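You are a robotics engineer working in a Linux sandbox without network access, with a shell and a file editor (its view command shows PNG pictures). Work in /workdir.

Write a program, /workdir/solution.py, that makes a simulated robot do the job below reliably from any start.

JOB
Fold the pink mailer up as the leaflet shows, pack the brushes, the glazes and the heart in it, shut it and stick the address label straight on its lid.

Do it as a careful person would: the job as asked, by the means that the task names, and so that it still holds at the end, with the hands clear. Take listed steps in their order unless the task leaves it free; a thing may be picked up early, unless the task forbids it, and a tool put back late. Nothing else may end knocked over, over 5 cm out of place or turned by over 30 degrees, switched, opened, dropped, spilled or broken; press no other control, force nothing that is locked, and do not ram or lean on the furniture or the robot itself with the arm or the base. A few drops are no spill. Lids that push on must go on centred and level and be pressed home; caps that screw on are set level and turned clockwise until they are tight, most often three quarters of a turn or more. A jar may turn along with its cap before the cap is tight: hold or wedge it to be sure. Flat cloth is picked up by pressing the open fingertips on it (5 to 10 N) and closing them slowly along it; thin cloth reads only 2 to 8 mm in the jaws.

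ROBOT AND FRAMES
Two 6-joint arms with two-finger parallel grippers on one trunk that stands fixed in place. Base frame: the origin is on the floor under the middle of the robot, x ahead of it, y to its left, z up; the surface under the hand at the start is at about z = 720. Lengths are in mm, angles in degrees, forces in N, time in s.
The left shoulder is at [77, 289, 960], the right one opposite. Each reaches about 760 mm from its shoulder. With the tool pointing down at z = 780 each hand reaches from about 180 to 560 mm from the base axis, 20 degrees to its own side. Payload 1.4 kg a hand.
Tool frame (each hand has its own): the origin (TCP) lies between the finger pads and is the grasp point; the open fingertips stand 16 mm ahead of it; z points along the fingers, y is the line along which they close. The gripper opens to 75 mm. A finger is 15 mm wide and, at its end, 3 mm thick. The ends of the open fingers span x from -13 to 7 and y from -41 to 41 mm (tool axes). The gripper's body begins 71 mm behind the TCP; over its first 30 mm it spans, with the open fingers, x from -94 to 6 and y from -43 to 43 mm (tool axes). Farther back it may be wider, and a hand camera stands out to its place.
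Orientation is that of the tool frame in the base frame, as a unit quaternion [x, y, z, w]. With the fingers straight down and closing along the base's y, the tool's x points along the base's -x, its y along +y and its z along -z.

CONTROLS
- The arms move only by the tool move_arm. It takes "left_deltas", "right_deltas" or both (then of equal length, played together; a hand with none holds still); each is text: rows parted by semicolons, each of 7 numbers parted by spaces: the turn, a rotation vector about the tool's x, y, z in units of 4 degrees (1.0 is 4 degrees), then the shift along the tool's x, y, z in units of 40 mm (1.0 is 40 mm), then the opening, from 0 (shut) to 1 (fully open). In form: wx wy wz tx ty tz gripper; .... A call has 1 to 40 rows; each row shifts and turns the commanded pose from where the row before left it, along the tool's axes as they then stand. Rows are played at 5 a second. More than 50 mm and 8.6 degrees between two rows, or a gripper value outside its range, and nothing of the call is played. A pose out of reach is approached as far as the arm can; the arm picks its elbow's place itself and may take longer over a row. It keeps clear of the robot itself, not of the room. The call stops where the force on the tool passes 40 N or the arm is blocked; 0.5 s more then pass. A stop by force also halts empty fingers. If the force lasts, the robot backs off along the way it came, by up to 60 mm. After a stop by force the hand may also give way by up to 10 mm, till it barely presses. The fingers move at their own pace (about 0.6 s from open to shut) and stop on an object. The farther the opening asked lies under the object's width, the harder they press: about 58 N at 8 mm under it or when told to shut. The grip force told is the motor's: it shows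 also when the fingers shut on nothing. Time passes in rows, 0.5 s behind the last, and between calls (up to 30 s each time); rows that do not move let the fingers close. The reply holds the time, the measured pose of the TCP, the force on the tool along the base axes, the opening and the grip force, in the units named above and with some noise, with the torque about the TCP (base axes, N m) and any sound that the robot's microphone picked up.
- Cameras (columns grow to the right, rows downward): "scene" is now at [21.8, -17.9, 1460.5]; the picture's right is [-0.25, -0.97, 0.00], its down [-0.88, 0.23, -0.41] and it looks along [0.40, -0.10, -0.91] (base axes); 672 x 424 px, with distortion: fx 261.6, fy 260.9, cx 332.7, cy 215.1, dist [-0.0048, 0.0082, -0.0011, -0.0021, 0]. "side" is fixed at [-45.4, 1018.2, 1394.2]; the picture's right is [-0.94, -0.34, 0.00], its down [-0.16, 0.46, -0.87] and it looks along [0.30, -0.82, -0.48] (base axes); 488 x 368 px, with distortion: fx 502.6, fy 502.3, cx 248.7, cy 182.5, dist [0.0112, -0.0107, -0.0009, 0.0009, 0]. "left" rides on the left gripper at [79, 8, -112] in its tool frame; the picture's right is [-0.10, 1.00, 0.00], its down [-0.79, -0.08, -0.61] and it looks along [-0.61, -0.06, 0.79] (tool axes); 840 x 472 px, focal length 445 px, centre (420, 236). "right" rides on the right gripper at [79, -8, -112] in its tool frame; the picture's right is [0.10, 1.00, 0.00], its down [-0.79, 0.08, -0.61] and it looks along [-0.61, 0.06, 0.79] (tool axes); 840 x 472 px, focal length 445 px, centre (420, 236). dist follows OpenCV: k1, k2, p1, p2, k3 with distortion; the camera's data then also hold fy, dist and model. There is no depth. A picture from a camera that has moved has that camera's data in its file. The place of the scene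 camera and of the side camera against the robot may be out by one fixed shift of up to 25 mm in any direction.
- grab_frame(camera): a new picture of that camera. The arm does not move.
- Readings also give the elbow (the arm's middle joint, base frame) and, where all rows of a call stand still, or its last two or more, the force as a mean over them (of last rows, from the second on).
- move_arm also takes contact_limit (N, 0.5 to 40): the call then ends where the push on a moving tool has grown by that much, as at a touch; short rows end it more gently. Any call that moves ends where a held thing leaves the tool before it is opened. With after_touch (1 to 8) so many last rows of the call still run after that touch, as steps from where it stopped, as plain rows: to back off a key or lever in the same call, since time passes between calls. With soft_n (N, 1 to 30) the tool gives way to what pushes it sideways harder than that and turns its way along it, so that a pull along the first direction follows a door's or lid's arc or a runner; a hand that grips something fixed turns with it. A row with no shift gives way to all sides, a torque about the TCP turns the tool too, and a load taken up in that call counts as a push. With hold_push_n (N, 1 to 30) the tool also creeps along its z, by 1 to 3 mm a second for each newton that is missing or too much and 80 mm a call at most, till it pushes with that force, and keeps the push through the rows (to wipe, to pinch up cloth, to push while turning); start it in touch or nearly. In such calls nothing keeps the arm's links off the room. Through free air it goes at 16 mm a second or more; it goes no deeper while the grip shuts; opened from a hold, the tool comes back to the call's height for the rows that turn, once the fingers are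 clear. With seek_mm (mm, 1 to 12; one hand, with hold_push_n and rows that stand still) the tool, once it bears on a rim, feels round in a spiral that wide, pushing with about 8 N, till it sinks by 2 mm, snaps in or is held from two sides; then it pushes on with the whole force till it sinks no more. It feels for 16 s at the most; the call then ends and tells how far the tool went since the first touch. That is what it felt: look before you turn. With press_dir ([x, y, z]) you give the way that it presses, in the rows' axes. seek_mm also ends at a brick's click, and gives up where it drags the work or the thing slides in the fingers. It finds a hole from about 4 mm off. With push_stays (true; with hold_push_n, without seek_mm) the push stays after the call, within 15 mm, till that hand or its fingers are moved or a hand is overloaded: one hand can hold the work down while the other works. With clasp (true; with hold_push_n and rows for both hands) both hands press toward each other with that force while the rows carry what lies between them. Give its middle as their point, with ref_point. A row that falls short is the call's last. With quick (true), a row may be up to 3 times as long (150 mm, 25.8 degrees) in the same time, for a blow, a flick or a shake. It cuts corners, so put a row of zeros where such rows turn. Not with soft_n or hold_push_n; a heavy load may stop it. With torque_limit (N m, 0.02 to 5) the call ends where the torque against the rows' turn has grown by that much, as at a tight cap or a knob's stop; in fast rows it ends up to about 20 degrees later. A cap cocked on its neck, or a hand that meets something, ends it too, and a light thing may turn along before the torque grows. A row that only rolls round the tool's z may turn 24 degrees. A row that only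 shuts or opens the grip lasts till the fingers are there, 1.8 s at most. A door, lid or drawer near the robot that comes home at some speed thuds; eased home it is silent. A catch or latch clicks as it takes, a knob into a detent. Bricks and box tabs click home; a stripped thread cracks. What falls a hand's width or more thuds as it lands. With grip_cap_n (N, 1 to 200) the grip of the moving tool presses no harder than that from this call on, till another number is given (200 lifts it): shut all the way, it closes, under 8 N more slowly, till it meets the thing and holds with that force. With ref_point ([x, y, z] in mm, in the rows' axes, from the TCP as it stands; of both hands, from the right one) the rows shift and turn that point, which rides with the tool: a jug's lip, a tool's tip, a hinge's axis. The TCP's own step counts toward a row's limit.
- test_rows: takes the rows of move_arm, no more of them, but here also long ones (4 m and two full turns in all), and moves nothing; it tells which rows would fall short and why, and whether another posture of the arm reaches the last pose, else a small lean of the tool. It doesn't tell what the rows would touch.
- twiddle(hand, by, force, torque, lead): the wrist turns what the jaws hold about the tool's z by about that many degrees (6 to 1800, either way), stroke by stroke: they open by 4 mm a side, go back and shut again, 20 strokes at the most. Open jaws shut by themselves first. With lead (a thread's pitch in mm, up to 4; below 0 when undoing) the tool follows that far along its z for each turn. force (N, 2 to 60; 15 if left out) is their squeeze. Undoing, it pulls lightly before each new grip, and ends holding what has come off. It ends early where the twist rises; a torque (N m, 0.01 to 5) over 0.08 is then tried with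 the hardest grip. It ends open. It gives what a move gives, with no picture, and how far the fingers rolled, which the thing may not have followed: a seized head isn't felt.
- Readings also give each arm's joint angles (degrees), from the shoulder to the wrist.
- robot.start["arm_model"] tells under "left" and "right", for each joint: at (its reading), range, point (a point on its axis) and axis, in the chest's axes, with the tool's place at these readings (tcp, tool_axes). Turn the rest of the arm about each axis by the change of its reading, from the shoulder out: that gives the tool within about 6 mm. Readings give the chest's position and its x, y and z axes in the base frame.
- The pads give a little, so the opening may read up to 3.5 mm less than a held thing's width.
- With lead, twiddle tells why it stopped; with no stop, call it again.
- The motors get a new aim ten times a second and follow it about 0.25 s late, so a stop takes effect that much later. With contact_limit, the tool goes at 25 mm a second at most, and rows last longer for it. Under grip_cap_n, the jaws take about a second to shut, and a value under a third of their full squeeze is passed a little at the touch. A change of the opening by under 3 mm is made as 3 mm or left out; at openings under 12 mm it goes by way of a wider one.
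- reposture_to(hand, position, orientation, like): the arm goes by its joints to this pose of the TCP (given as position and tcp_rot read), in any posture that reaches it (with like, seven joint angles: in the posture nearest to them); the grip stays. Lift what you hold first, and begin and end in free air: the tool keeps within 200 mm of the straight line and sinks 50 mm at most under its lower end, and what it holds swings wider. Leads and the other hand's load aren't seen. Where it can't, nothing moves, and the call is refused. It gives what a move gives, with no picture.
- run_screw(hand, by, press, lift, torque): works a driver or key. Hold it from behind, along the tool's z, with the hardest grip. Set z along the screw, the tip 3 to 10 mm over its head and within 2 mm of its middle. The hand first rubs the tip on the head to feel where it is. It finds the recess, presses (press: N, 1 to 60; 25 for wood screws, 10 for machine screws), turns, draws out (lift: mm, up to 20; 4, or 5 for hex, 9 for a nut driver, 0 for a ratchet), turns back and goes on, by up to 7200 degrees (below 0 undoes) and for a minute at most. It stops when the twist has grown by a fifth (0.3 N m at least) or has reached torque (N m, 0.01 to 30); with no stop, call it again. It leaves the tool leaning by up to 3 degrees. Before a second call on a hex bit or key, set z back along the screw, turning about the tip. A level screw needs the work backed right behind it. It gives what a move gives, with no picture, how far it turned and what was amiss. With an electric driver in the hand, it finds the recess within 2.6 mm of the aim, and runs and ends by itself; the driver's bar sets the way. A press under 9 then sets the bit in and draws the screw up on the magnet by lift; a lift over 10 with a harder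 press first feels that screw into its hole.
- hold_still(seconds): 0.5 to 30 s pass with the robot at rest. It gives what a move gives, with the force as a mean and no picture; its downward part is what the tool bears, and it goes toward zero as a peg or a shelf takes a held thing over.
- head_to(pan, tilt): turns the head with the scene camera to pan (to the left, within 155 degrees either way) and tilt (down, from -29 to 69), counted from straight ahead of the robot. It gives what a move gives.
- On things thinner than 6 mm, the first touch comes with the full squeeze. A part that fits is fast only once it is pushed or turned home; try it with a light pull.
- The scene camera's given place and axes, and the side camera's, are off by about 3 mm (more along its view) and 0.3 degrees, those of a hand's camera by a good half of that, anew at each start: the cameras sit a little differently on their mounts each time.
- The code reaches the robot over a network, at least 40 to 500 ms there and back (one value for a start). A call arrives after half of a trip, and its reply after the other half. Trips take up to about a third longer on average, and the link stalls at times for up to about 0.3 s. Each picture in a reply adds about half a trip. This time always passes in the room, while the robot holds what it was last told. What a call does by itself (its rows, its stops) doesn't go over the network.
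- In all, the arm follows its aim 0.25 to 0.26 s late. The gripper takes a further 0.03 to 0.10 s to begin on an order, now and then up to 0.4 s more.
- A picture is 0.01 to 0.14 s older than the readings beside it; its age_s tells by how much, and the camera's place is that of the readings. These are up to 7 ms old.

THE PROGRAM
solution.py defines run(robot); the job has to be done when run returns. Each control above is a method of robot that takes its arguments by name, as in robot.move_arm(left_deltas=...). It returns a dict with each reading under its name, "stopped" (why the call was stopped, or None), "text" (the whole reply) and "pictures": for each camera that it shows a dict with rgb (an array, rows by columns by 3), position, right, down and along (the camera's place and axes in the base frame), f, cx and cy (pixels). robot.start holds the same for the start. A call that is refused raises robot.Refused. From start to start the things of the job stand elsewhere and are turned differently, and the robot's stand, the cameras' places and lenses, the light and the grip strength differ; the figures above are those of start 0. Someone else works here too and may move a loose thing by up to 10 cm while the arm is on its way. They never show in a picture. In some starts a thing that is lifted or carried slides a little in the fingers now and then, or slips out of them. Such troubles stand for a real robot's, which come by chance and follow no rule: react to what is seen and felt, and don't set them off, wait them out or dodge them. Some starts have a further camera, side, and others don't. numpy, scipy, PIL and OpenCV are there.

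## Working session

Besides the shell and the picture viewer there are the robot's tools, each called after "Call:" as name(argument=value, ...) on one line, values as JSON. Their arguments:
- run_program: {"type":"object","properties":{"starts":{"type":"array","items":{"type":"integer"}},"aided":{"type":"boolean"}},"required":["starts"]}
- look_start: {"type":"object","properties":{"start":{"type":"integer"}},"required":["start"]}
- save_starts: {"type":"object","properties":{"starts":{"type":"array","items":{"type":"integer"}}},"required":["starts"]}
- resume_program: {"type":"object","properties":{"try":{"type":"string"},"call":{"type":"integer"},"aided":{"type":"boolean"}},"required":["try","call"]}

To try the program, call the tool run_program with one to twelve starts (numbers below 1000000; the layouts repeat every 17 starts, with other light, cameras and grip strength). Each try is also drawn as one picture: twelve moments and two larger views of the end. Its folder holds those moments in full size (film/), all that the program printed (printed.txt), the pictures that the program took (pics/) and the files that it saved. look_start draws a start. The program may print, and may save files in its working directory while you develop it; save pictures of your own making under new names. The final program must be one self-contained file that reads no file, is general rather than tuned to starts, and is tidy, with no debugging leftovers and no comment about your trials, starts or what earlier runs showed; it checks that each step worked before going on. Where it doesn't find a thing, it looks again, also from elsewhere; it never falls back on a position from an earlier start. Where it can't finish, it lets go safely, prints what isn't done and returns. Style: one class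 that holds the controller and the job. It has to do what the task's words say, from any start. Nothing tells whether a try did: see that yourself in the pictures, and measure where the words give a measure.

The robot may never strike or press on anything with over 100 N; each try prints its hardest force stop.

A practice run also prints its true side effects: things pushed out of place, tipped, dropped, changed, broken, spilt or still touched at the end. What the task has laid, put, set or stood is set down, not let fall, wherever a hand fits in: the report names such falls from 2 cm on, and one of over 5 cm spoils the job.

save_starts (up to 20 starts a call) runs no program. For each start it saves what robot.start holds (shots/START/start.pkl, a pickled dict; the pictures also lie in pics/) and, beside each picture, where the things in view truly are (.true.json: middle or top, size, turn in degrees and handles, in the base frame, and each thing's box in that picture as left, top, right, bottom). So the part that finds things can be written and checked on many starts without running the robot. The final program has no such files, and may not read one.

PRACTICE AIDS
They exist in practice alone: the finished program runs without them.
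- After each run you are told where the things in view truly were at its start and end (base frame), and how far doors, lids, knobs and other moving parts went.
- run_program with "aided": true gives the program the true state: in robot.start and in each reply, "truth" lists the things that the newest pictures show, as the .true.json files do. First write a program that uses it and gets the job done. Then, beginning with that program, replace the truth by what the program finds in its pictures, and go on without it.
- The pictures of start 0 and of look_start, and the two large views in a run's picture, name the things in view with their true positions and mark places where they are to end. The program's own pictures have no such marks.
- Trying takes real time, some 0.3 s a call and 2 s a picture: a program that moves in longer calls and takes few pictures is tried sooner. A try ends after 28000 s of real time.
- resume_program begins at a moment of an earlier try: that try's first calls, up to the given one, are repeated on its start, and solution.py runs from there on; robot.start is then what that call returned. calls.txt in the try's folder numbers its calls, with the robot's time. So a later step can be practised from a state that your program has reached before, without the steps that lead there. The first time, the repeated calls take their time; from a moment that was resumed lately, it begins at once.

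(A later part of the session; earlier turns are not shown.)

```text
truly, at the start (base frame, mm): pink mailer middle [331.0, -160.0, 721.0], turned -80.0 degrees; brushes middle [413.0, 155.0, 738.0], turned -143.0 degrees; pink mailer inside top [335.0, -160.0, 723.0], turned -80.0 degrees; glazes middle [366.0, 213.0, 739.0], turned -138.0 degrees; heart middle [303.0, 260.0, 738.0], turned -147.0 degrees; address label middle [354.0, -551.0, 795.0], turned -90.0 degrees; pink mailer front wall middle [242.0, -176.0, 721.0], turned to 0.0 degrees (shut 90.0, open 0.0); pink mailer left inner wall middle [296.0, 36.0, 721.0], turned to 0.0 degrees (shut 90.0, open 0.0); pink mailer left wall top middle [302.0, 2.0, 721.0], turned to -0.0 degrees (shut 90.0, open 0.0); pink mailer left outer wall middle [308.0, -32.0, 721.0], turned to -0.0 degrees (shut 90.0, open 0.0); pink mailer back wall middle [420.0, -144.0, 721.0], turned to -0.0 degrees (shut 90.0, open 0.0); pink mailer left front ear middle [222.0, -57.0, 721.0], turned to -0.0 degrees (shut 90.0, open 0.0); pink mailer right front ear middle [264.0, -295.0, 721.0], turned to -0.0 degrees (shut 90.0, open 0.0); pink mailer right outer wall middle [354.0, -288.0, 721.0], turned to -0.0 degrees (shut 90.0, open 0.0); pink mailer left back ear middle [397.0, -25.0, 721.0], turned to 0.0 degrees (shut 90.0, open 0.0); goods board middle [366.0, 213.0, 725.0], turned -141.0 degrees
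truly, at the end (base frame, mm): pink mailer middle [419.0, -48.0, 721.0], turned -88.0 degrees; brushes middle [462.0, -50.0, 731.0], turned 92.0 degrees; pink mailer inside top [423.0, -48.0, 723.0], turned -88.0 degrees; glazes middle [435.0, -46.0, 732.0], turned 92.0 degrees; heart middle [393.0, -49.0, 731.0], turned -88.0 degrees; address label middle [419.0, -72.0, 784.0], turned -87.0 degrees; label feeder middle [399.0, -551.0, 757.0], turned -90.0 degrees; goods board middle [366.0, 213.0, 725.0], turned -141.0 degrees; pink mailer right wall top middle [423.0, -144.0, 784.0], turned to 91.0 degrees (shut 90.0, open 0.0); pink mailer right front ear middle [389.0, -145.0, 752.0], turned to 89.9 degrees (shut 90.0, open 0.0); pink mailer right outer wall middle [423.0, -147.0, 753.0], turned to 89.6 degrees (shut 90.0, open 0.0); pink mailer right inner wall middle [422.0, -140.0, 753.0], turned to 88.3 degrees (shut 90.0, open 0.0); pink mailer right lid wing middle [423.0, -135.0, 759.0], turned to 91.9 degrees (shut 90.0, open 0.0); pink mailer right back ear middle [455.0, -142.0, 751.0], turned to 90.0 degrees (shut 90.0, open 0.0); order tray middle [680.0, 680.0, 915.0], turned -90.0 degrees
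truly, parts that move: pink mailer front wall turns from 90 (shut) to 0 (open) degrees: 0 at the start, 0 to 138.5 on the way, 89.2 at the end; pink mailer left inner wall turns from 90 (shut) to 0 (open) degrees: 0 at the start, 0 to 110.4 on the way, 88.5 at the end; pink mailer left wall top turns from 90 (shut) to 0 (open) degrees: -0 at the start, -4.4 to 91.4 on the way, 90.9 at the end; pink mailer left outer wall turns from 90 (shut) to 0 (open) degrees: -0 at the start, -0.1 to 91.6 on the way, 89.6 at the end; pink mailer back wall turns from 90 (shut) to 0 (open) degrees: -0 at the start, -0.5 to 91.2 on the way, 91.2 at the end; pink mailer left front ear turns from 90 (shut) to 0 (open) degrees: -0 at the start, -5.5 to 160.5 on the way, 89.5 at the end; pink mailer right front ear turns from 90 (shut) to 0 (open) degrees: -0 at the start, -5.5 to 161.9 on the way, 89.9 at the end; pink mailer right outer wall turns from 90 (shut) to 0 (open) degrees: -0 at the start, -0 to 90.4 on the way, 89.6 at the end
done (np.float64(4.0255205079931375), np.float64(5.96201971037588e-16))

start 51: the program ran to its end; ended at 1866 s after 802 calls; force stops 0; side effects: kit board was pushed out of place; picture: runs/079_start51/film.png
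truly, at the start (base frame, mm): pink mailer middle [275.0, -116.0, 721.0], turned -119.0 degrees; brushes middle [275.0, 272.0, 738.0], turned 68.0 degrees; pink mailer inside top [278.0, -118.0, 723.0], turned -119.0 degrees; glazes middle [346.0, 246.0, 739.0], turned 73.0 degrees; heart middle [424.0, 240.0, 738.0], turned 64.0 degrees; address label middle [350.0, -489.0, 795.0], turned -108.0 degrees; pink mailer back wall middle [354.0, -160.0, 721.0], turned to -0.0 degrees (shut 90.0, open 0.0); pink mailer right back ear middle [295.0, -265.0, 721.0], turned to 0.0 degrees (shut 90.0, open 0.0); pink mailer lid middle [432.0, -202.0, 721.0], turned to 0.0 degrees (shut 90.0, open 0.0); pink mailer left front ear middle [255.0, 33.0, 721.0], turned to -0.0 degrees (shut 90.0, open 0.0); pink mailer right lid wing middle [380.0, -299.0, 721.0], turned to 0.0 degrees (shut 90.0, open 0.0); pink mailer right outer wall middle [212.0, -230.0, 721.0], turned to -0.0 degrees (shut 90.0, open 0.0); pink mailer left wall top middle [354.0, 29.0, 721.0], turned to -0.0 degrees (shut 90.0, open 0.0); pink mailer left outer wall middle [337.0, -2.0, 721.0], turned to -0.0 degrees (shut 90.0, open 0.0); pink mailer left inner wall middle [370.0, 59.0, 721.0], turned to 0.0 degrees (shut 90.0, open 0.0); pink mailer right wall top middle [196.0, -261.0, 721.0], turned to -0.0 degrees (shut 90.0, open 0.0)
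truly, at the end (base frame, mm): pink mailer middle [396.0, -38.0, 721.0], turned -93.0 degrees; brushes middle [439.0, -32.0, 731.0], turned -93.0 degrees; pink mailer inside top [400.0, -38.0, 723.0], turned -93.0 degrees; glazes middle [412.0, -36.0, 732.0], turned -93.0 degrees; heart middle [373.0, -38.0, 731.0], turned 86.0 degrees; address label middle [392.0, -63.0, 784.0], turned -92.0 degrees; label feeder middle [393.0, -503.0, 757.0], turned -108.0 degrees; goods board middle [285.0, 287.0, 725.0], turned 51.0 degrees; pink mailer right wall top middle [391.0, -133.0, 785.0], turned to 90.1 degrees (shut 90.0, open 0.0); pink mailer right front ear middle [358.0, -131.0, 752.0], turned to 90.0 degrees (shut 90.0, open 0.0); pink mailer right outer wall middle [391.0, -136.0, 753.0], turned to 89.6 degrees (shut 90.0, open 0.0); pink mailer right inner wall middle [391.0, -129.0, 753.0], turned to 89.2 degrees (shut 90.0, open 0.0); pink mailer right lid wing middle [392.0, -124.0, 759.0], turned to 93.1 degrees (shut 90.0, open 0.0); pink mailer right back ear middle [423.0, -134.0, 751.0], turned to 90.1 degrees (shut 90.0, open 0.0); order tray middle [630.0, 730.0, 915.0], turned -90.0 degrees
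truly, parts that move: pink mailer back wall turns from 90 (shut) to 0 (open) degrees: -0 at the start, -0.1 to 91.2 on the way, 91.2 at the end; pink mailer right back ear turns from 90 (shut) to 0 (open) degrees: 0 at the start, 0 to 172 on the way, 90.1 at the end; pink mailer lid turns from 90 (shut) to 0 (open) degrees: 0 at the start, -61.2 to 91.2 on the way, 91.1 at the end; pink mailer left front ear turns from 90 (shut) to 0 (open) degrees: -0 at the start, -6.5 to 161.8 on the way, 89.5 at the end; pink mailer right lid wing turns from 90 (shut) to 0 (open) degrees: 0 at the start, 0 to 156.5 on the way, 93.1 at the end; pink mailer right outer wall turns from 90 (shut) to 0 (open) degrees: -0 at the start, -0.4 to 92 on the way, 89.6 at the end; pink mailer left wall top turns from 90 (shut) to 0 (open) degrees: -0 at the start, -0 to 87.5 on the way, 87.2 at the end; pink mailer left outer wall turns from 90 (shut) to 0 (open) degrees: -0 at the start, -0.1 to 90.4 on the way, 89.6 at the end
done (np.float64(4.824930258828635), np.float64(2.4349958483133867e-16))

start 53: the program ran to its end; ended at 1597 s after 706 calls; force stops 0; side effects: none; picture: runs/079_start53/film.png
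truly, at the start (base frame, mm): pink mailer middle [322.0, -22.0, 721.0], turned -79.0 degrees; brushes middle [518.0, 297.0, 738.0], turned -175.0 degrees; pink mailer inside top [326.0, -21.0, 723.0], turned -79.0 degrees; glazes middle [509.0, 371.0, 739.0], turned -170.0 degrees; heart middle [480.0, 444.0, 738.0], turned -179.0 degrees; address label middle [348.0, -412.0, 795.0], turned -90.0 degrees; pink mailer front wall middle [234.0, -38.0, 721.0], turned to 0.0 degrees (shut 90.0, open 0.0); pink mailer right front ear middle [257.0, -157.0, 721.0], turned to -0.0 degrees (shut 90.0, open 0.0); pink mailer left front ear middle [213.0, 81.0, 721.0], turned to -0.0 degrees (shut 90.0, open 0.0); pink mailer right outer wall middle [346.0, -150.0, 721.0], turned to -0.0 degrees (shut 90.0, open 0.0); pink mailer left outer wall middle [299.0, 106.0, 721.0], turned to -0.0 degrees (shut 90.0, open 0.0); pink mailer back wall middle [412.0, -5.0, 721.0], turned to -0.0 degrees (shut 90.0, open 0.0); pink mailer right wall top middle [353.0, -184.0, 721.0], turned to -0.0 degrees (shut 90.0, open 0.0); pink mailer left wall top middle [292.0, 140.0, 721.0], turned to -0.0 degrees (shut 90.0, open 0.0); pink mailer right back ear middle [432.0, -124.0, 721.0], turned to 0.0 degrees (shut 90.0, open 0.0); pink mailer left back ear middle [388.0, 114.0, 721.0], turned to 0.0 degrees (shut 90.0, open 0.0)
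truly, at the end (base frame, mm): pink mailer middle [392.0, 40.0, 721.0], turned -94.0 degrees; brushes middle [435.0, 39.0, 731.0], turned 86.0 degrees; pink mailer inside top [396.0, 40.0, 723.0], turned -94.0 degrees; glazes middle [408.0, 38.0, 732.0], turned 85.0 degrees; heart middle [365.0, 44.0, 731.0], turned 82.0 degrees; address label middle [389.0, 15.0, 784.0], turned -94.0 degrees; label feeder middle [393.0, -413.0, 757.0], turned -90.0 degrees; goods board middle [509.0, 371.0, 725.0], turned -173.0 degrees; pink mailer left wall top middle [400.0, 135.0, 785.0], turned to 83.5 degrees (shut 90.0, open 0.0); pink mailer left front ear middle [366.0, 138.0, 752.0], turned to 89.5 degrees (shut 90.0, open 0.0); pink mailer left outer wall middle [400.0, 139.0, 753.0], turned to 89.6 degrees (shut 90.0, open 0.0); pink mailer left inner wall middle [399.0, 131.0, 754.0], turned to 95.8 degrees (shut 90.0, open 0.0); pink mailer left lid wing middle [399.0, 126.0, 759.0], turned to 92.9 degrees (shut 90.0, open 0.0); pink mailer left back ear middle [432.0, 133.0, 751.0], turned to 89.5 degrees (shut 90.0, open 0.0)
truly, parts that move: pink mailer front wall turns from 90 (shut) to 0 (open) degrees: 0 at the start, 0 to 138.3 on the way, 89.2 at the end; pink mailer right front ear turns from 90 (shut) to 0 (open) degrees: -0 at the start, -5.3 to 161.1 on the way, 89.8 at the end; pink mailer left front ear turns from 90 (shut) to 0 (open) degrees: -0 at the start, -5.3 to 162 on the way, 89.5 at the end; pink mailer right outer wall turns from 90 (shut) to 0 (open) degrees: -0 at the start, -0.1 to 90.5 on the way, 89.6 at the end; pink mailer left outer wall turns from 90 (shut) to 0 (open) degrees: -0 at the start, -0.1 to 92.1 on the way, 89.6 at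 the end; pink mailer back wall turns from 90 (shut) to 0 (open) degrees: -0 at the start, -0.2 to 91.2 on the way, 91.2 at the end; pink mailer right wall top turns from 90 (shut) to 0 (open) degrees: -0 at the start, -0.4 to 90.2 on the way, 90.1 at the end; pink mailer left wall top turns from 90 (shut) to 0 (open) degrees: -0 at the start, -0.3 to 86.5 on the way, 83.5 at the end
done (np.float64(3.4428687621160257), np.float64(0.4999999999999996))

start 55: the program ran to its end; ended at 1543 s after 627 calls; force stops 1, the hardest at 40 N; side effects: none; picture: runs/079_start55/film.png
truly, at the start (base frame, mm): pink mailer middle [225.0, 38.0, 721.0], turned -92.0 degrees; brushes middle [341.0, 430.0, 738.0], turned -91.0 degrees; pink mailer inside top [228.0, 38.0, 723.0], turned -92.0 degrees; glazes middle [266.0, 429.0, 739.0], turned -86.0 degrees; heart middle [191.0, 407.0, 738.0], turned -95.0 degrees; address label middle [285.0, -314.0, 795.0], turned -108.0 degrees; pink mailer back wall middle [315.0, 34.0, 721.0], turned to -0.0 degrees (shut 90.0, open 0.0); pink mailer right back ear middle [308.0, -87.0, 721.0], turned to -0.0 degrees (shut 90.0, open 0.0); pink mailer right outer wall middle [219.0, -92.0, 721.0], turned to -0.0 degrees (shut 90.0, open 0.0); pink mailer lid middle [404.0, 30.0, 721.0], turned to 0.0 degrees (shut 90.0, open 0.0); pink mailer right wall top middle [217.0, -126.0, 721.0], turned to 0.0 degrees (shut 90.0, open 0.0); pink mailer right lid wing middle [400.0, -80.0, 721.0], turned to 0.0 degrees (shut 90.0, open 0.0); pink mailer front wall middle [134.0, 42.0, 721.0], turned to 0.0 degrees (shut 90.0, open 0.0); pink mailer left back ear middle [319.0, 155.0, 721.0], turned to 0.0 degrees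 (shut 90.0, open 0.0); pink mailer right front ear middle [130.0, -79.0, 721.0], turned to -0.0 degrees (shut 90.0, open 0.0); pink mailer right inner wall middle [216.0, -161.0, 721.0], turned to 0.0 degrees (shut 90.0, open 0.0)
truly, at the end (base frame, mm): pink mailer middle [443.0, 0.0, 721.0], turned -93.0 degrees; brushes middle [487.0, 1.0, 731.0], turned 87.0 degrees; pink mailer inside top [447.0, -1.0, 723.0], turned -93.0 degrees; glazes middle [460.0, 1.0, 732.0], turned 87.0 degrees; heart middle [191.0, 408.0, 738.0], turned -95.0 degrees; address label middle [285.0, -314.0, 795.0], turned -108.0 degrees; pink mailer tuck flap middle [549.0, -7.0, 900.0], turned to 74.9 degrees (shut 90.0, open 0.0); pink mailer right lid wing middle [511.0, -90.0, 846.0], turned to 93.8 degrees (shut 90.0, open 0.0); pink mailer front wall middle [384.0, 3.0, 753.0], turned to 89.5 degrees (shut 90.0, open 0.0); pink mailer right wall top middle [437.0, -95.0, 785.0], turned to 85.9 degrees (shut 90.0, open 0.0); pink mailer lid middle [535.0, -6.0, 832.0], turned to -34.0 degrees (shut 90.0, open 0.0); pink mailer left lid wing middle [521.0, 81.0, 846.0], turned to 92.6 degrees (shut 90.0, open 0.0); pink mailer left wall top middle [448.0, 95.0, 785.0], turned to 90.0 degrees (shut 90.0, open 0.0); pink mailer right front ear middle [405.0, -93.0, 752.0], turned to 90.0 degrees (shut 90.0, open 0.0); pink mailer right inner wall middle [438.0, -92.0, 754.0], turned to 93.5 degrees (shut 90.0, open 0.0); pink mailer right outer wall middle [437.0, -99.0, 753.0], turned to 89.6 degrees (shut 90.0, open 0.0)
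truly, parts that move: pink mailer back wall turns from 90 (shut) to 0 (open) degrees: -0 at the start, -0.1 to 91.2 on the way, 89.3 at the end; pink mailer right back ear turns from 90 (shut) to 0 (open) degrees: -0 at the start, -0 to 172 on the way, 90 at the end; pink mailer right outer wall turns from 90 (shut) to 0 (open) degrees: -0 at the start, -0.1 to 91.1 on the way, 89.6 at the end; pink mailer lid turns from 90 (shut) to 0 (open) degrees: 0 at the start, -60.5 to 2.2 on the way, -34 at the end; pink mailer right wall top turns from 90 (shut) to 0 (open) degrees: 0 at the start, -4.3 to 89.9 on the way, 85.9 at the end; pink mailer right lid wing turns from 90 (shut) to 0 (open) degrees: 0 at the start, 0 to 157.7 on the way, 93.8 at the end; pink mailer front wall turns from 90 (shut) to 0 (open) degrees: 0 at the start, 0 to 139.9 on the way, 89.5 at the end; pink mailer left back ear turns from 90 (shut) to 0 (open) degrees: 0 at the start, 0 to 172 on the way, 89.5 at the end
too many troubles

start 56: the program ran to its end; ended at 2073 s after 787 calls; force stops 0; side effects: none; picture: runs/079_start56/film.png
truly, at the start (base frame, mm): pink mailer middle [440.0, -172.0, 721.0], turned -94.0 degrees; brushes middle [573.0, 357.0, 738.0], turned 55.0 degrees; pink mailer inside top [444.0, -172.0, 723.0], turned -94.0 degrees; glazes middle [636.0, 316.0, 739.0], turned 60.0 degrees; heart middle [711.0, 291.0, 738.0], turned 51.0 degrees; address label middle [547.0, -490.0, 795.0], turned -121.0 degrees; pink mailer front wall middle [350.0, -165.0, 721.0], turned to 0.0 degrees (shut 90.0, open 0.0); pink mailer left front ear middle [360.0, -44.0, 721.0], turned to -0.0 degrees (shut 90.0, open 0.0); pink mailer right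 front ear middle [342.0, -286.0, 721.0], turned to -0.0 degrees (shut 90.0, open 0.0); pink mailer left outer wall middle [449.0, -42.0, 721.0], turned to -0.0 degrees (shut 90.0, open 0.0); pink mailer right outer wall middle [431.0, -301.0, 721.0], turned to -0.0 degrees (shut 90.0, open 0.0); pink mailer left wall top middle [452.0, -7.0, 721.0], turned to -0.0 degrees (shut 90.0, open 0.0); pink mailer right wall top middle [428.0, -336.0, 721.0], turned to 0.0 degrees (shut 90.0, open 0.0); pink mailer back wall middle [530.0, -178.0, 721.0], turned to -0.0 degrees (shut 90.0, open 0.0); pink mailer left inner wall middle [454.0, 27.0, 721.0], turned to 0.0 degrees (shut 90.0, open 0.0); pink mailer right inner wall middle [426.0, -370.0, 721.0], turned to 0.0 degrees (shut 90.0, open 0.0)
truly, at the end (base frame, mm): pink mailer middle [402.0, 12.0, 721.0], turned -90.0 degrees; brushes middle [444.0, 14.0, 731.0], turned -90.0 degrees; pink mailer inside top [406.0, 12.0, 723.0], turned -90.0 degrees; glazes middle [417.0, 16.0, 732.0], turned -90.0 degrees; heart middle [394.0, 6.0, 744.0], turned 91.0 degrees; address label middle [402.0, -10.0, 784.0], turned -90.0 degrees; label feeder middle [585.0, -513.0, 757.0], turned -121.0 degrees; pink mailer left wall top middle [402.0, 107.0, 784.0], turned to 90.5 degrees (shut 90.0, open 0.0); pink mailer left front ear middle [369.0, 107.0, 752.0], turned to 89.5 degrees (shut 90.0, open 0.0); pink mailer left outer wall middle [402.0, 110.0, 753.0], turned to 89.6 degrees (shut 90.0, open 0.0); pink mailer right wall top middle [401.0, -83.0, 785.0], turned to 90.4 degrees (shut 90.0, open 0.0)
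truly, parts that move: pink mailer front wall turns from 90 (shut) to 0 (open) degrees: 0 at the start, 0 to 137.6 on the way, 89.2 at the end; pink mailer left front ear turns from 90 (shut) to 0 (open) degrees: -0 at the start, -4.2 to 160 on the way, 89.5 at the end; pink mailer right front ear turns from 90 (shut) to 0 (open) degrees: -0 at the start, -4.2 to 161.4 on the way, 89.6 at the end; pink mailer left outer wall turns from 90 (shut) to 0 (open) degrees: -0 at the start, -0.1 to 91.8 on the way, 89.6 at the end; pink mailer right outer wall turns from 90 (shut) to 0 (open) degrees: -0 at the start, -0.1 to 90.5 on the way, 89.6 at the end; pink mailer left wall top turns from 90 (shut) to 0 (open) degrees: -0 at the start, -4.9 to 90.9 on the way, 90.5 at the end; pink mailer right wall top turns from 90 (shut) to 0 (open) degrees: 0 at the start, -0.4 to 90.5 on the way, 90.4 at the end; pink mailer back wall turns from 90 (shut) to 0 (open) degrees: -0 at the start, -0.2 to 91.2 on the way, 91.2 at the end
done (np.float64(2.8068746362273114), np.float64(0.5000000000000003))

start 54: the program ran to its end; ended at 2492 s after 1135 calls; force stops 0; side effects: none; picture: runs/079_start54/film.png
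truly, at the start (base frame, mm): pink mailer middle [310.0, -84.0, 721.0], turned -59.0 degrees; brushes middle [257.0, 235.0, 738.0], turned 176.0 degrees; pink mailer inside top [314.0, -82.0, 723.0], turned -59.0 degrees; glazes middle [261.0, 310.0, 739.0], turned -179.0 degrees; heart middle [244.0, 387.0, 738.0], turned 172.0 degrees; address label middle [289.0, -422.0, 795.0], turned -89.0 degrees; pink mailer left lid wing middle [407.0, 104.0, 721.0], turned to 0.0 degrees (shut 90.0, open 0.0); pink mailer left back ear middle [323.0, 66.0, 721.0], turned to 0.0 degrees (shut 90.0, open 0.0); pink mailer front wall middle [233.0, -131.0, 721.0], turned to 0.0 degrees (shut 90.0, open 0.0); goods board middle [261.0, 310.0, 725.0], turned 178.0 degrees; pink mailer right outer wall middle [378.0, -195.0, 721.0], turned to -0.0 degrees (shut 90.0, open 0.0); pink mailer right front ear middle [297.0, -234.0, 721.0], turned to -0.0 degrees (shut 90.0, open 0.0); pink mailer back wall middle [388.0, -37.0, 721.0], turned to -0.0 degrees (shut 90.0, open 0.0); pink mailer left inner wall middle [207.0, 86.0, 721.0], turned to 0.0 degrees (shut 90.0, open 0.0); pink mailer left wall top middle [225.0, 57.0, 721.0], turned to -0.0 degrees (shut 90.0, open 0.0); pink mailer right wall top middle [396.0, -225.0, 721.0], turned to -0.0 degrees (shut 90.0, open 0.0)
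truly, at the end (base frame, mm): pink mailer middle [360.0, -23.0, 721.0], turned -56.0 degrees; brushes middle [393.0, 5.0, 731.0], turned -56.0 degrees; pink mailer inside top [363.0, -21.0, 723.0], turned -56.0 degrees; glazes middle [373.0, -14.0, 732.0], turned -56.0 degrees; heart middle [332.0, -40.0, 731.0], turned 124.0 degrees; address label middle [289.0, -422.0, 795.0], turned -89.0 degrees; label feeder middle [334.0, -421.0, 757.0], turned -89.0 degrees; goods board middle [261.0, 310.0, 725.0], turned 178.0 degrees; pink mailer right front ear middle [385.0, -120.0, 752.0], turned to 89.5 degrees (shut 90.0, open 0.0); pink mailer right wall top middle [413.0, -102.0, 785.0], turned to 86.1 degrees (shut 90.0, open 0.0); pink mailer right lid wing middle [404.0, -97.0, 776.0], turned to 91.8 degrees (shut 90.0, open 0.0); pink mailer right outer wall middle [414.0, -105.0, 753.0], turned to 89.6 degrees (shut 90.0, open 0.0); pink mailer right inner wall middle [410.0, -99.0, 754.0], turned to 93.2 degrees (shut 90.0, open 0.0)
truly, parts that move: pink mailer left lid wing turns from 90 (shut) to 0 (open) degrees: 0 at the start, 0 to 154.4 on the way, 91.4 at the end; pink mailer left back ear turns from 90 (shut) to 0 (open) degrees: 0 at the start, -0.1 to 172 on the way, 89.5 at the end; pink mailer front wall turns from 90 (shut) to 0 (open) degrees: 0 at the start, 0 to 137.9 on the way, 89.6 at the end; pink mailer right outer wall turns from 90 (shut) to 0 (open) degrees: -0 at the start, -0.1 to 92.2 on the way, 89.6 at the end; pink mailer right front ear turns from 90 (shut) to 0 (open) degrees: -0 at the start, -4.7 to 150.3 on the way, 89.5 at the end; pink mailer back wall turns from 90 (shut) to 0 (open) degrees: -0 at the start, -0.1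 to 91.2 on the way, 91.1 at the end; pink mailer left inner wall turns from 90 (shut) to 0 (open) degrees: 0 at the start, 0 to 133.8 on the way, 90.4 at the end; pink mailer left wall top turns from 90 (shut) to 0 (open) degrees: -0 at the start, -0.5 to 89.9 on the way, 89 at the end
FAILED the lid does not stay shut

start 58: the program ran to its end; ended at 1924 s after 723 calls; force stops 0; side effects: none; picture: runs/079_start58/film.png
truly, at the start (base frame, mm): pink mailer middle [335.0, -12.0, 721.0], turned -84.0 degrees; brushes middle [452.0, 503.0, 738.0], turned 25.0 degrees; pink mailer inside top [339.0, -11.0, 723.0], turned -84.0 degrees; glazes middle [486.0, 436.0, 739.0], turned 30.0 degrees; heart middle [538.0, 377.0, 738.0], turned 21.0 degrees; address label middle [422.0, -347.0, 795.0], turned -89.0 degrees; pink mailer front wall middle [245.0, -21.0, 721.0], turned to 0.0 degrees (shut 90.0, open 0.0); pink mailer right front ear middle [259.0, -142.0, 721.0], turned to -0.0 degrees (shut 90.0, open 0.0); pink mailer right outer wall middle [349.0, -141.0, 721.0], turned to -0.0 degrees (shut 90.0, open 0.0); pink mailer left front ear middle [234.0, 99.0, 721.0], turned to -0.0 degrees (shut 90.0, open 0.0); pink mailer right wall top middle [352.0, -176.0, 721.0], turned to 0.0 degrees (shut 90.0, open 0.0); pink mailer back wall middle [425.0, -3.0, 721.0], turned to -0.0 degrees (shut 90.0, open 0.0); pink mailer left outer wall middle [322.0, 117.0, 721.0], turned to -0.0 degrees (shut 90.0, open 0.0); pink mailer right back ear middle [436.0, -123.0, 721.0], turned to -0.0 degrees (shut 90.0, open 0.0); pink mailer right inner wall middle [356.0, -210.0, 721.0], turned to 0.0 degrees (shut 90.0, open 0.0); pink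 mailer left wall top middle [318.0, 152.0, 721.0], turned to 0.0 degrees (shut 90.0, open 0.0)
truly, at the end (base frame, mm): pink mailer middle [414.0, -25.0, 721.0], turned -102.0 degrees; brushes middle [455.0, -30.0, 731.0], turned -103.0 degrees; pink mailer inside top [418.0, -26.0, 723.0], turned -102.0 degrees; glazes middle [427.0, -29.0, 732.0], turned -103.0 degrees; heart middle [387.0, -20.0, 731.0], turned -101.0 degrees; address label middle [409.0, -48.0, 784.0], turned -101.0 degrees; goods board middle [486.0, 436.0, 725.0], turned 27.0 degrees; label feeder middle [467.0, -346.0, 757.0], turned -89.0 degrees; pink mailer right wall top middle [395.0, -118.0, 784.0], turned to 91.1 degrees (shut 90.0, open 0.0); pink mailer right outer wall middle [394.0, -122.0, 753.0], turned to 89.6 degrees (shut 90.0, open 0.0); pink mailer right front ear middle [362.0, -112.0, 752.0], turned to 89.5 degrees (shut 90.0, open 0.0); pink mailer right inner wall middle [396.0, -115.0, 753.0], turned to 88.3 degrees (shut 90.0, open 0.0); pink mailer right lid wing middle [397.0, -111.0, 759.0], turned to 89.1 degrees (shut 90.0, open 0.0); pink mailer right back ear middle [426.0, -125.0, 751.0], turned to 89.5 degrees (shut 90.0, open 0.0)
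truly, parts that move: pink mailer front wall turns from 90 (shut) to 0 (open) degrees: 0 at the start, 0 to 138.3 on the way, 89.2 at the end; pink mailer right front ear turns from 90 (shut) to 0 (open) degrees: -0 at the start, -5.3 to 160.4 on the way, 89.5 at the end; pink mailer right outer wall turns from 90 (shut) to 0 (open) degrees: -0 at the start, -0.2 to 90.5 on the way, 89.6 at the end; pink mailer left front ear turns from 90 (shut) to 0 (open) degrees: -0 at the start, -5.3 to 161 on the way, 89.5 at the end; pink mailer right wall top turns from 90 (shut) to 0 (open) degrees: 0 at the start, -0.1 to 91.6 on the way, 91.1 at the end; pink mailer back wall turns from 90 (shut) to 0 (open) degrees: -0 at the start, -0.2 to 91.2 on the way, 91.2 at the end; pink mailer left outer wall turns from 90 (shut) to 0 (open) degrees: -0 at the start, -0.1 to 91.2 on the way, 89.6 at the end; pink mailer right back ear turns from 90 (shut) to 0 (open) degrees: -0 at the start, -0 to 172 on the way, 89.5 at the end
done (np.float64(2.6501457347998163), np.float64(6.302385266001212e-16))

start 60: the program ran to its end; ended at 1755 s after 784 calls; force stops 2, the hardest at 61 N; side effects: none; picture: runs/079_start60/film.png
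truly, at the start (base frame, mm): pink mailer middle [439.0, -50.0, 721.0], turned -110.0 degrees; brushes middle [416.0, 414.0, 738.0], turned 68.0 degrees; pink mailer inside top [443.0, -51.0, 723.0], turned -110.0 degrees; glazes middle [486.0, 389.0, 739.0], turned 73.0 degrees; heart middle [564.0, 382.0, 738.0], turned 64.0 degrees; address label middle [475.0, -467.0, 795.0], turned -83.0 degrees; pink mailer right front ear middle [314.0, -133.0, 721.0], turned to -0.0 degrees (shut 90.0, open 0.0); pink mailer front wall middle [355.0, -19.0, 721.0], turned to 0.0 degrees (shut 90.0, open 0.0); pink mailer right outer wall middle [394.0, -172.0, 721.0], turned to -0.0 degrees (shut 90.0, open 0.0); goods board middle [486.0, 389.0, 725.0], turned 70.0 degrees; pink mailer right wall top middle [382.0, -205.0, 721.0], turned to -0.0 degrees (shut 90.0, open 0.0); pink mailer left inner wall middle [508.0, 137.0, 721.0], turned to 0.0 degrees (shut 90.0, open 0.0); pink mailer left front ear middle [397.0, 94.0, 721.0], turned to -0.0 degrees (shut 90.0, open 0.0); pink mailer right inner wall middle [371.0, -237.0, 721.0], turned to 0.0 degrees (shut 90.0, open 0.0); pink mailer left wall top middle [496.0, 105.0, 721.0], turned to -0.0 degrees (shut 90.0, open 0.0); pink mailer left outer wall middle [484.0, 72.0, 721.0], turned to -0.0 degrees (shut 90.0, open 0.0)
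truly, at the end (base frame, mm): pink mailer middle [428.0, -11.0, 721.0], turned -77.0 degrees; brushes middle [470.0, -1.0, 731.0], turned -77.0 degrees; pink mailer inside top [432.0, -10.0, 723.0], turned -77.0 degrees; glazes middle [445.0, -10.0, 732.0], turned -77.0 degrees; heart middle [403.0, -15.0, 731.0], turned 103.0 degrees; address label middle [434.0, -35.0, 784.0], turned -77.0 degrees; label feeder middle [519.0, -462.0, 757.0], turned -83.0 degrees; goods board middle [486.0, 389.0, 725.0], turned 70.0 degrees; pink mailer right wall top middle [449.0, -104.0, 784.0], turned to 91.4 degrees (shut 90.0, open 0.0); pink mailer right front ear middle [417.0, -111.0, 752.0], turned to 89.9 degrees (shut 90.0, open 0.0); pink mailer left wall top middle [408.0, 82.0, 785.0], turned to 89.5 degrees (shut 90.0, open 0.0)
truly, parts that move: pink mailer right front ear turns from 90 (shut) to 0 (open) degrees: -0 at the start, -4.2 to 161.8 on the way, 89.9 at the end; pink mailer front wall turns from 90 (shut) to 0 (open) degrees: 0 at the start, 0 to 137.6 on the way, 89.2 at the end; pink mailer right outer wall turns from 90 (shut) to 0 (open) degrees: -0 at the start, -0 to 90.4 on the way, 89.6 at the end; pink mailer right wall top turns from 90 (shut) to 0 (open) degrees: -0 at the start, -0.2 to 98.2 on the way, 91.4 at the end; pink mailer left inner wall turns from 90 (shut) to 0 (open) degrees: 0 at the start, 0 to 109.4 on the way, 89.8 at the end; pink mailer left front ear turns from 90 (shut) to 0 (open) degrees: -0 at the start, -4.2 to 161.7 on the way, 89.5 at the end; pink mailer right inner wall turns from 90 (shut) to 0 (open) degrees: 0 at the start, 0 to 109.7 on the way, 88 at the end; pink mailer left wall top turns from 90 (shut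) to 0 (open) degrees: -0 at the start, -4.5 to 90 on the way, 89.5 at the end
done (np.float64(2.282740912494984), np.float64(0.5000000000000001))

start 46: the program ran to its end; ended at 1768 s after 720 calls; force stops 0; side effects: none; picture: runs/079_start46/film.png
truly, at the start (base frame, mm): pink mailer middle [342.0, -87.0, 721.0], turned -106.0 degrees; brushes middle [288.0, 249.0, 738.0], turned 88.0 degrees; pink mailer inside top [346.0, -88.0, 723.0], turned -106.0 degrees; glazes middle [363.0, 249.0, 739.0], turned 93.0 degrees; heart middle [439.0, 269.0, 738.0], turned 84.0 degrees; address label middle [373.0, -533.0, 795.0], turned -91.0 degrees; pink mailer right outer wall middle [306.0, -211.0, 721.0], turned to -0.0 degrees (shut 90.0, open 0.0); pink mailer right back ear middle [394.0, -228.0, 721.0], turned to 0.0 degrees (shut 90.0, open 0.0); pink mailer right wall top middle [296.0, -245.0, 721.0], turned to 0.0 degrees (shut 90.0, open 0.0); pink mailer left front ear middle [291.0, 55.0, 721.0], turned to -0.0 degrees (shut 90.0, open 0.0); pink mailer right inner wall middle [286.0, -278.0, 721.0], turned to 0.0 degrees (shut 90.0, open 0.0); pink mailer left wall top middle [389.0, 72.0, 721.0], turned to -0.0 degrees (shut 90.0, open 0.0); pink mailer back wall middle [429.0, -112.0, 721.0], turned to -0.0 degrees (shut 90.0, open 0.0); pink mailer left inner wall middle [398.0, 105.0, 721.0], turned to 0.0 degrees (shut 90.0, open 0.0); pink mailer left outer wall middle [379.0, 38.0, 721.0], turned to -0.0 degrees (shut 90.0, open 0.0); pink mailer right front ear middle [223.0, -178.0, 721.0], turned to -0.0 degrees (shut 90.0, open 0.0)
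truly, at the end (base frame, mm): pink mailer middle [411.0, -9.0, 721.0], turned -89.0 degrees; brushes middle [453.0, -11.0, 731.0], turned -89.0 degrees; pink mailer inside top [415.0, -9.0, 723.0], turned -89.0 degrees; glazes middle [426.0, -8.0, 732.0], turned 91.0 degrees; heart middle [382.0, -8.0, 731.0], turned 91.0 degrees; address label middle [411.0, -31.0, 784.0], turned -89.0 degrees; label feeder middle [418.0, -534.0, 757.0], turned -91.0 degrees; goods board middle [363.0, 249.0, 725.0], turned 90.0 degrees; pink mailer right wall top middle [413.0, -104.0, 784.0], turned to 90.5 degrees (shut 90.0, open 0.0); pink mailer right front ear middle [380.0, -105.0, 752.0], turned to 89.6 degrees (shut 90.0, open 0.0); pink mailer left wall top middle [409.0, 86.0, 785.0], turned to 90.0 degrees (shut 90.0, open 0.0); pink mailer right outer wall middle [413.0, -107.0, 753.0], turned to 89.6 degrees (shut 90.0, open 0.0)
truly, parts that move: pink mailer right outer wall turns from 90 (shut) to 0 (open) degrees: -0 at the start, -0.1 to 90.5 on the way, 89.6 at the end; pink mailer right back ear turns from 90 (shut) to 0 (open) degrees: 0 at the start, 0 to 172 on the way, 89.6 at the end; pink mailer right wall top turns from 90 (shut) to 0 (open) degrees: 0 at the start, -0.2 to 90.7 on the way, 90.5 at the end; pink mailer left front ear turns from 90 (shut) to 0 (open) degrees: -0 at the start, -4.9 to 161.4 on the way, 89.5 at the end; pink mailer right inner wall turns from 90 (shut) to 0 (open) degrees: 0 at the start, 0 to 107.4 on the way, 88.9 at the end; pink mailer left wall top turns from 90 (shut) to 0 (open) degrees: -0 at the start, -4.3 to 90.4 on the way, 90 at the end; pink mailer back wall turns from 90 (shut) to 0 (open) degrees: -0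 at the start, -0 to 91.2 on the way, 91.2 at the end; pink mailer left inner wall turns from 90 (shut) to 0 (open) degrees: 0 at the start, 0 to 110.9 on the way, 89.3 at the end
done (np.float64(3.2977988695032856), np.float64(0.4999999999999999))
```

```bash
cd /workdir; cp solution.py dev/sol_079.py; for r in runs/079_start*; do echo "== $r"; grep -E "TROUBLE|FAILED|^  ![0-9]+ .*(stopped|short|thud|left the)" $r/log.txt | sed 's/ until_done.*//; s/ fold_walls:.*//; s/ perform:.*//; s/(the readings.*//; s/out of reach, approached as far as the arm can//' | cut -c1-135 | uniq -c | head -16; done
```

```text
== runs/079_start42
      1   !383 ['stopped in row 1 (right hand): the held thing left the tool; the commanded pose is now the measured one']
== runs/079_start44
      1   !18 ["right hand : row 13 (row 13: the arm would meet the robot's body; short by 3.0 mm and 5.0 degrees)"]
      1   !157 ['stopped in row 9 (left hand): the held thing left the tool; the commanded pose is now the measured one']
      1   !160 ['stopped in row 15 (left hand): the held thing left the tool; the commanded pose is now the measured one']
      1   !174 ['stopped in row 11 (left hand): the held thing left the tool; the commanded pose is now the measured one']
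      1   !317 ['heard: click, click', 'stopped in row 5 (left hand): the held thing left the tool; the commanded pose is now the measured one'
      1   TROUBLE walls the tabs of the left wall do not click
      1   TROUBLE walls the mailer is not where it was
      6   TROUBLE bending the wing by 80 degrees there is no place on the table that leaves room for the hands
== runs/079_start45
      1   !385 ["left hand : row 1 (row 1: the arm can't take that pose from this posture; short by 0.0 mm and 4.0 degrees)"]
      1   TROUBLE walls the tabs of the left wall do not click
      1   !552 ['heard: thud', 'stopped in row 26 (left hand): the held thing left the tool; the commanded pose is now the measured one']
      1   TROUBLE packing the brushes the left arm was stopped on its way
      1   TROUBLE packing the brushes the brushes had moved
      4   TROUBLE packing the brushes the fingers missed the brushes
== runs/079_start46
      1   !527 ['stopped in row 6 (left hand): the held thing left the tool; the commanded pose is now the measured one']
      1   TROUBLE packing the glazes the left arm was stopped on its way
== runs/079_start47
      1   TROUBLE bending the back ear by 80 degrees the left arm cannot reach [389. -52. 754.] pry:1393 tip_up:1370 rock:1355 move:930 play:91
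      1   !168 ['stopped in row 5 (right hand): the force on the tool passed its limit at 40 N 
      1   TROUBLE bending the front by 38 degrees an arm was stopped: stopped in row 5 (right hand): the force on the tool passed its limit at 
      1   !373 ['stopped in row 1 (left hand): the held thing left the tool; the commanded pose is now the measured one']
      1   !435 ["right hand : row 1 (row 1: the arm can't take that pose from this posture; short by 0.0 mm and 4.0 degrees)"]
      1   !437 ['stopped in row 5 (right hand): the force on the tool passed its limit at 41 N 
== runs/079_start51
      1   !18 ["right hand : row 14 (row 14: the arm would meet the robot's body; short by 3.0 mm and 5.0 degrees)"]
      1   !19 ["right hand : row 1 (row 1: the arm would meet the robot's body; short by 4.0 mm and 5.0 degrees)"]
      1   !20 ["right hand : row 1 (row 1: the arm would meet the robot's body; short by 3.0 mm and 5.0 degrees)"]
      1   !398 ['stopped in row 5 (left hand): the held thing left the tool; the commanded pose is now the measured one']
      1   !403 ['stopped in row 3 (left hand): the held thing left the tool; the commanded pose is now the measured one']
      1   TROUBLE bending the wing by 80 degrees the mailer is not where it was
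      1   TROUBLE packing the brushes the brushes had moved
      1   TROUBLE packing the glazes the glazes had moved
      1   TROUBLE packing the heart the heart had moved
== runs/079_start53
      1   !326 ['stopped in row 2 (left hand): the held thing left the tool; the commanded pose is now the measured one']
      1   !494 ['stopped in row 8 (left hand): the held thing left the tool; the commanded pose is now the measured one']
      1   TROUBLE packing the brushes the left arm was stopped on its way
      1   !674 ['right hand : row 3 (row 3: the arm would meet the other arm; short by 8.0 mm and 0.0 degrees)']
== runs/079_start54
      1   TROUBLE bending the back ear by 80 degrees the left back ear does not come off the table
      1   TROUBLE bending the inner by 9 degrees the left inner does not come off the table
      1   !347 ["left hand : row 3 (row 3: the arm would meet the robot's body; short by 4.0 mm and 1.0 degrees)"]
      1   !348 ["left hand : row 1 (row 1: the arm would meet the robot's body; short by 6.0 mm and 1.0 degrees)"]
      1   TROUBLE bending the inner by 9 degrees the mailer is not where it was
      1   !453 ['stopped in row 1 (right hand): the held thing left the tool; the commanded pose is now the measured one']
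      1   TROUBLE walls the tabs of the right wall do not click
      1   !593 ['stopped in row 1 (left hand): the held thing left the tool; the commanded pose is now the measured one']
      1 FAILED the lid does not stay shut run:2578 experiment:2594 shut:2445
== runs/079_start55
      1   !154 ['stopped in row 15 (right hand): the held thing left the tool; the commanded pose is now the measured one']
      1   !270 ['stopped in row 4 (left hand): the arm was blocked (hand on something outside); the commanded pose is now the measured one']
      1   TROUBLE bending the inner by 9 degrees an arm was stopped: stopped in row 4 (left hand): the arm was blocked (hand on something outsi
      1   TROUBLE walls the left arm cannot reach [465.  91. 826.] roll:1807 raise_back:1725 unpinch:1642 move:930 play:919
      1   !358 ['stopped in row 1 (right hand): the force on the tool passed its limit at 40 N 
      1   TROUBLE packing the brushes the fingers missed the brushes
      1   TROUBLE packing the glazes the mailer is not where it was
      1   TROUBLE packing the glazes the glazes had moved
      1   TROUBLE packing the heart there is no room for the left hand fetch:2131 pick:2086 fetch_plan:2080 carry_plan:2052 choose:1049
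== runs/079_start56
      1   TROUBLE packing the heart the heart had moved
      1   TROUBLE packing the heart the fingers missed the heart
      2   TROUBLE packing the heart the heart had moved
== runs/079_start58
      1   !191 ['left hand : row 4 (row 4: the arm would meet the other arm; short by 2.0 mm and 3.0 degrees)']
      1   TROUBLE bending the front ear by 80 degrees an arm was stopped: out of reach move:930 play:923 drive:880 <genexpr>:880 send:907
      1   !338 ['stopped in row 5 (left hand): the held thing left the tool; the commanded pose is now the measured one']
      1   !387 ['the left forearm leant on something, up to 9 N', 'stopped in row 1 (left hand): the arm was blocked (forearm on something outs
      1   !692 ['right hand : row 3 (row 3: the arm would meet the other arm; short by 8.0 mm and 0.0 degrees)']
== runs/079_start60
      1   !297 ["left hand : row 1 (row 1: the arm can't take that pose from this posture; short by 0.0 mm and 4.0 degrees)"]
      1   !299 ['stopped in row 5 (left hand): the force on the tool passed its limit at 61 N 
      1   !342 ["right hand : row 1 (row 1: the arm can't take that pose from this posture; short by 0.0 mm and 4.0 degrees)"]
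      1   TROUBLE walls the tabs of the right wall do not click
      1   !397 ['stopped in row 2 (left hand): the force on the tool passed its limit at 40 N 
      1   TROUBLE walls the mailer is not where it was
```

```bash
cd /workdir
L() { grep -v "track \|gauge \|rehearsed" runs/079_start$1/log.txt | awk -v a=$2 -v b=$3 'match($0,/^(#|  !)[0-9]+/){s=substr($0,RSTART,RLENGTH); gsub(/[^0-9]/,"",s); n=s+0} n>=a&&n<=b' | cut -c1-${4:-175}; }; declare -f L > dev/L.sh; L 44 300 350
```

```text
#303 t880 roll 0 l miss[-5.7  0.4 -0.2] F[-5 -1  5] o0 | box[360, -154, 721] y-92 t0 F81 rbe92
#304 t883 roll 1 l miss[-0.8 -4.8 -4.4] F[-1  2 -2] o0 | box[358, -158, 722] y-92 t0 rbe93 lo13 lt7 li28
#305 t885 roll 2 l miss[-1.5 -4.4 -3.6] F[ 0  1 -1] o40 | box[358, -158, 721] y-92 t0 lo37 lt11 li33
#306 t887 roll 3 l miss[-3.  -1.9 -3.2] F[-1  1  1] o70 | lo68 lt8 li27
#307 t887 refit | box[358, -158, 721] y-92 t0 F81 B82 lfe94 lbe99 rfe94 rbe93 lo69 lt7 li27 ri17 | off [-8.5  3.7  0.6] F-10 lt+10 li+4 
#308 t889 roll 4 l miss[-3.7  0.9 -6. ] F[-3  0  0] o61 | lfe105 lbe105 lo92 lt12 li32
#309 t891 roll 5 l miss[2.9 3.9 4.8] F[-1  0  1] o49 | box[359, -158, 721] y-92 t0 lbe106 lt32 li39
#310 t893 roll 6 l miss[-0.2  4.2  3.4] F[-2 -1  5] o34 | box[358, -158, 721] y-92 t0 lfe98 lbe100 lo91 lt71 li41
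#311 t895 upright r miss[ 7.  -4.4  0.4] F[0 1 3] o2 | box[357, -157, 721] y-93 t0 B89 lfe97 lbe99 rfe93 rbe92 lo90 lt74 li39
#312 t897 roll 7 l miss[-0.9  5.9  6.7] F[-2 -1  5] o22 | F82 lfe91 lbe95 lo89 lt79 li63
#313 t899 roll 8 l miss[ 3.4  5.3 10.2] F[-4 -3  6] o12 | F83 lfe92 lbe90 lo90 lt77 li91
#314 t900 squeezed l miss[ 3.4  5.4 10.3] F[-5 -3  4] o12 | lbe92 lt76
#316 t903 mid l miss[3.8 3.8 8.7] F[ 0 -1 10] o16 | box[357, -156, 721] y-93 t0 lfe89 lbe89 lo89 lt78
  !317 ['heard: click, click', 'stopped in row 5 (left hand): the held thing left the tool; the commanded pose is now the measured one']
#318 t907 deep l miss[ 0.9 -1.1  2. ] F[-2 -1 12] o15 | box[357, -157, 722] y-93 t0 F87 B88 lfe90 lbe90 lo90 lt81 li98
#319 t908 pressed l miss[ 1.  -2.5 -0.4] F[ 0  0 18] o15 | lt89 li90
#321 t911 knead l miss[-0.3 -5.1 -2.4] F[ 0  0 20] o9 | lfe89 lbe89 lo89 lt90
#322 t912 sway l miss[ 4.3 -3.6  0.5] F[-9 -3 22] o9 | 
#323 t914 sway l miss[-4.6 -7.2 -6.2] F[ 9 -2 22] o9 | li89
#324 t916 sway l miss[ 4.1 -3.5  0. ] F[-8 -3 21] o9 | lo90
#325 t917 sway l miss[-4.5 -7.  -5.9] F[ 8 -2 20] o9 | 
#326 t919 sway l miss[ 4.2 -3.4 -0.4] F[-7 -1 22] o9 | lo89
#327 t921 sway l miss[-4.8 -7.1 -6.2] F[ 9 -1 22] o9 | lt91
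#328 t923 sway l miss[ 4.5 -3.7  0.2] F[-7  1 19] o9 | 
#329 t925 sway l miss[-4.7 -7.1 -5.9] F[10  0 21] o9 | 
#331 t927 knead l miss[-4.7 -6.3 -4.5] F[-2 -2 24] o9 | box[357, -153, 722] y-93 t0 rfe91 rbe91 lo90 lt93 li87
#332 t929 sway l miss[ 0.7 -4.  -0.5] F[-8  0 21] o9 | box[357, -153, 721] y-93 t0 lfe90 lbe90
#333 t931 sway l miss[-9.7 -8.2 -7. ] F[ 8  1 22] o9 | box[357, -152, 722] y-93 t0 lfe89 lbe89 lo89
#334 t933 sway l miss[-0.6 -4.7 -1.2] F[-7 -1 26] o9 | box[357, -152, 721] y-93 t0
#335 t934 sway l miss[-10.2  -8.4  -9.4] F[ 7 -2 25] o9 | lo90
#336 t936 sway l miss[ 0.  -4.6 -1.1] F[-9 -2 23] o9 | lfe90 lbe90
#337 t938 sway l miss[-10.1  -9.1 -10.2] F[ 6 -1 24] o9 | lfe89 lbe89
#338 t940 sway l miss[ 0.3 -4.3 -1.5] F[-12  -2  25] o9 | box[357, -153, 721] y-93 t0 lfe90 lbe90
#339 t942 sway l miss[-8.5 -8.2 -6.8] F[ 9  0 23] o9 | box[357, -152, 722] y-93 t0 lfe89 lbe89 li86
#341 t945 knead l miss[-5.7 -7.1 -5.5] F[-3  0 27] o9 | box[357, -152, 721] y-93 t0
#342 t946 sway l miss[ 0.4 -4.8 -1.2] F[-8  0 25] o9 | lfe90 lbe90
#343 t948 sway l miss[-10.7  -9.8 -11.8] F[ 9  1 24] o9 | lfe89 lbe89
#344 t949 sway l miss[ 0.1 -4.4 -1.6] F[-9 -4 26] o9 | box[357, -153, 722] y-93 t0 F88 lfe90 lbe90
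#345 t951 sway l miss[-10.3  -9.2 -11.2] F[ 8 -1 25] o9 | box[357, -153, 721] y-93 t0 lfe89 lbe89
#346 t953 sway l miss[ 0.2 -4.7 -1.6] F[-8  0 27] o9 | box[357, -153, 722] y-93 t0
#347 t955 sway l miss[-10.4  -9.5 -12. ] F[ 9 -1 25] o9 | box[357, -153, 721] y-93 t0
#348 t957 sway l miss[ 0.4 -4.9 -1.8] F[-5  3 26] o9 | box[357, -153, 722] y-93 t0
#349 t958 sway l miss[-10.5  -9.5 -11.9] F[ 9 -1 25] o9 | lo89 lt94
```

```bash
cd /workdir; . dev/L.sh; L 45 365 400
```

```text
  !367 ['the right forearm leant on something, up to 8 N']
  !368 ['the right forearm leant on something, up to 8 N']
#369 t975 holds r miss[  4.3 -16.6  -0.1] F[ 1 -1 26] o30 | box[417, -11, 721] y-74 t0 B89
#374 t981 roll 0 l miss[-14.2   0.1   0.7] F[-20  -7  20] o0 | 
#375 t983 roll 1 l miss[ 0.6 -4.6 -1.8] F[ 0  1 -3] o0 | box[417, -12, 721] y-74 t0 lo14 lt8 li30
#376 t985 roll 2 l miss[-1.3 -5.  -3.3] F[-3 -1  0] o40 | lo40 lt10 li33
#377 t987 roll 3 l miss[-0.4  1.8  0.8] F[-1  0  0] o70 | lo72 lt8 li29
#378 t987 refit | box[417, -12, 721] y-74 t0 F87 B89 lfe91 lbe90 rfe89 rbe89 lo72 lt8 li29 ro89 rt90 ri88 | off [3.4 1.2 0.2] lt+11 
#379 t989 roll 4 l miss[-2.3 -0.  -1.2] F[-4 -1  2] o60 | lo90 lt12 li34
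#380 t990 roll 5 l miss[1.  4.  3.2] F[-2  0  0] o49 | lbe91 lt33 li47
#381 t992 roll 6 l miss[-2.1  4.2 -0.8] F[ 0 -1  4] o34 | lt75 li48
#382 t993 roll 7 l miss[-1.4  4.8 -1.8] F[ 0 -1  3] o21 | lfe90 lbe90 lo89 lt98 li55
#383 t994 roll 8 l miss[3.  5.  2.5] F[-6 -3  5] o16 | lfe89 lbe89 lt95 li66
#384 t996 squeezed l miss[3.  5.1 2.5] F[-6 -2  5] o16 | li67
  !385 ["left hand out of reach, approached as far as the arm can: row 1 (row 1: the arm can't take that pose from this posture; short by 0.0 mm and 4.0 degrees)"]
#386 t999 mid l miss[ 2.   5.7 16.4] F[-5 -7 22] o17 | lt94 li68
#387 t1001 deep l miss[ 2.8  5.3 25.9] F[ -7 -14  28] o18 | lfe90 lbe90 lo90 lt89 li73
#388 t1002 pressed l miss[ 0.9  4.2 20.3] F[ -6 -14  33] o18 | box[418, -12, 721] y-74 t0
#390 t1003 knead l miss[ 2.   5.4 24.4] F[ -9 -14  31] o17 | lt86 li77
#391 t1004 sway l miss[ 5.5  8.1 22.5] F[-12  -9  22] o18 | lt85 li78
#392 t1006 sway l miss[-2.7  4.6 15.4] F[  1 -10  25] o18 | lfe89 lbe89 lo89 lt90 li74
#393 t1008 sway l miss[ 6.9  7.  20.9] F[-13 -10  22] o18 | lfe90 lbe90 lo90 lt85 li78
#394 t1009 sway l miss[-1.5  5.5 15.5] F[ 2 -9 25] o19 | lfe89 lbe89 lo89 lt89 li74
#395 t1011 sway l miss[ 6.3  8.2 20.9] F[-12  -9  22] o18 | lfe90 lbe90 lo90 lt84 li79
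#396 t1012 sway l miss[-2.   5.8 14.6] F[  2 -10  25] o18 | lfe89 lbe89 lo89 lt89 li75
#397 t1014 sway l miss[ 6.5  8.3 20.4] F[-11  -9  22] o18 | lfe90 lbe90 lo90 lt84 li80
#398 t1016 sway l miss[-1.8  5.7 14.7] F[ 3 -8 23] o19 | lfe89 lbe89 lo89 lt88 li75
#400 t1018 knead l miss[ 4.1  8.3 17.7] F[ -9 -10  25] o18 | lfe90 lbe90 lo90 lt81 li84
```

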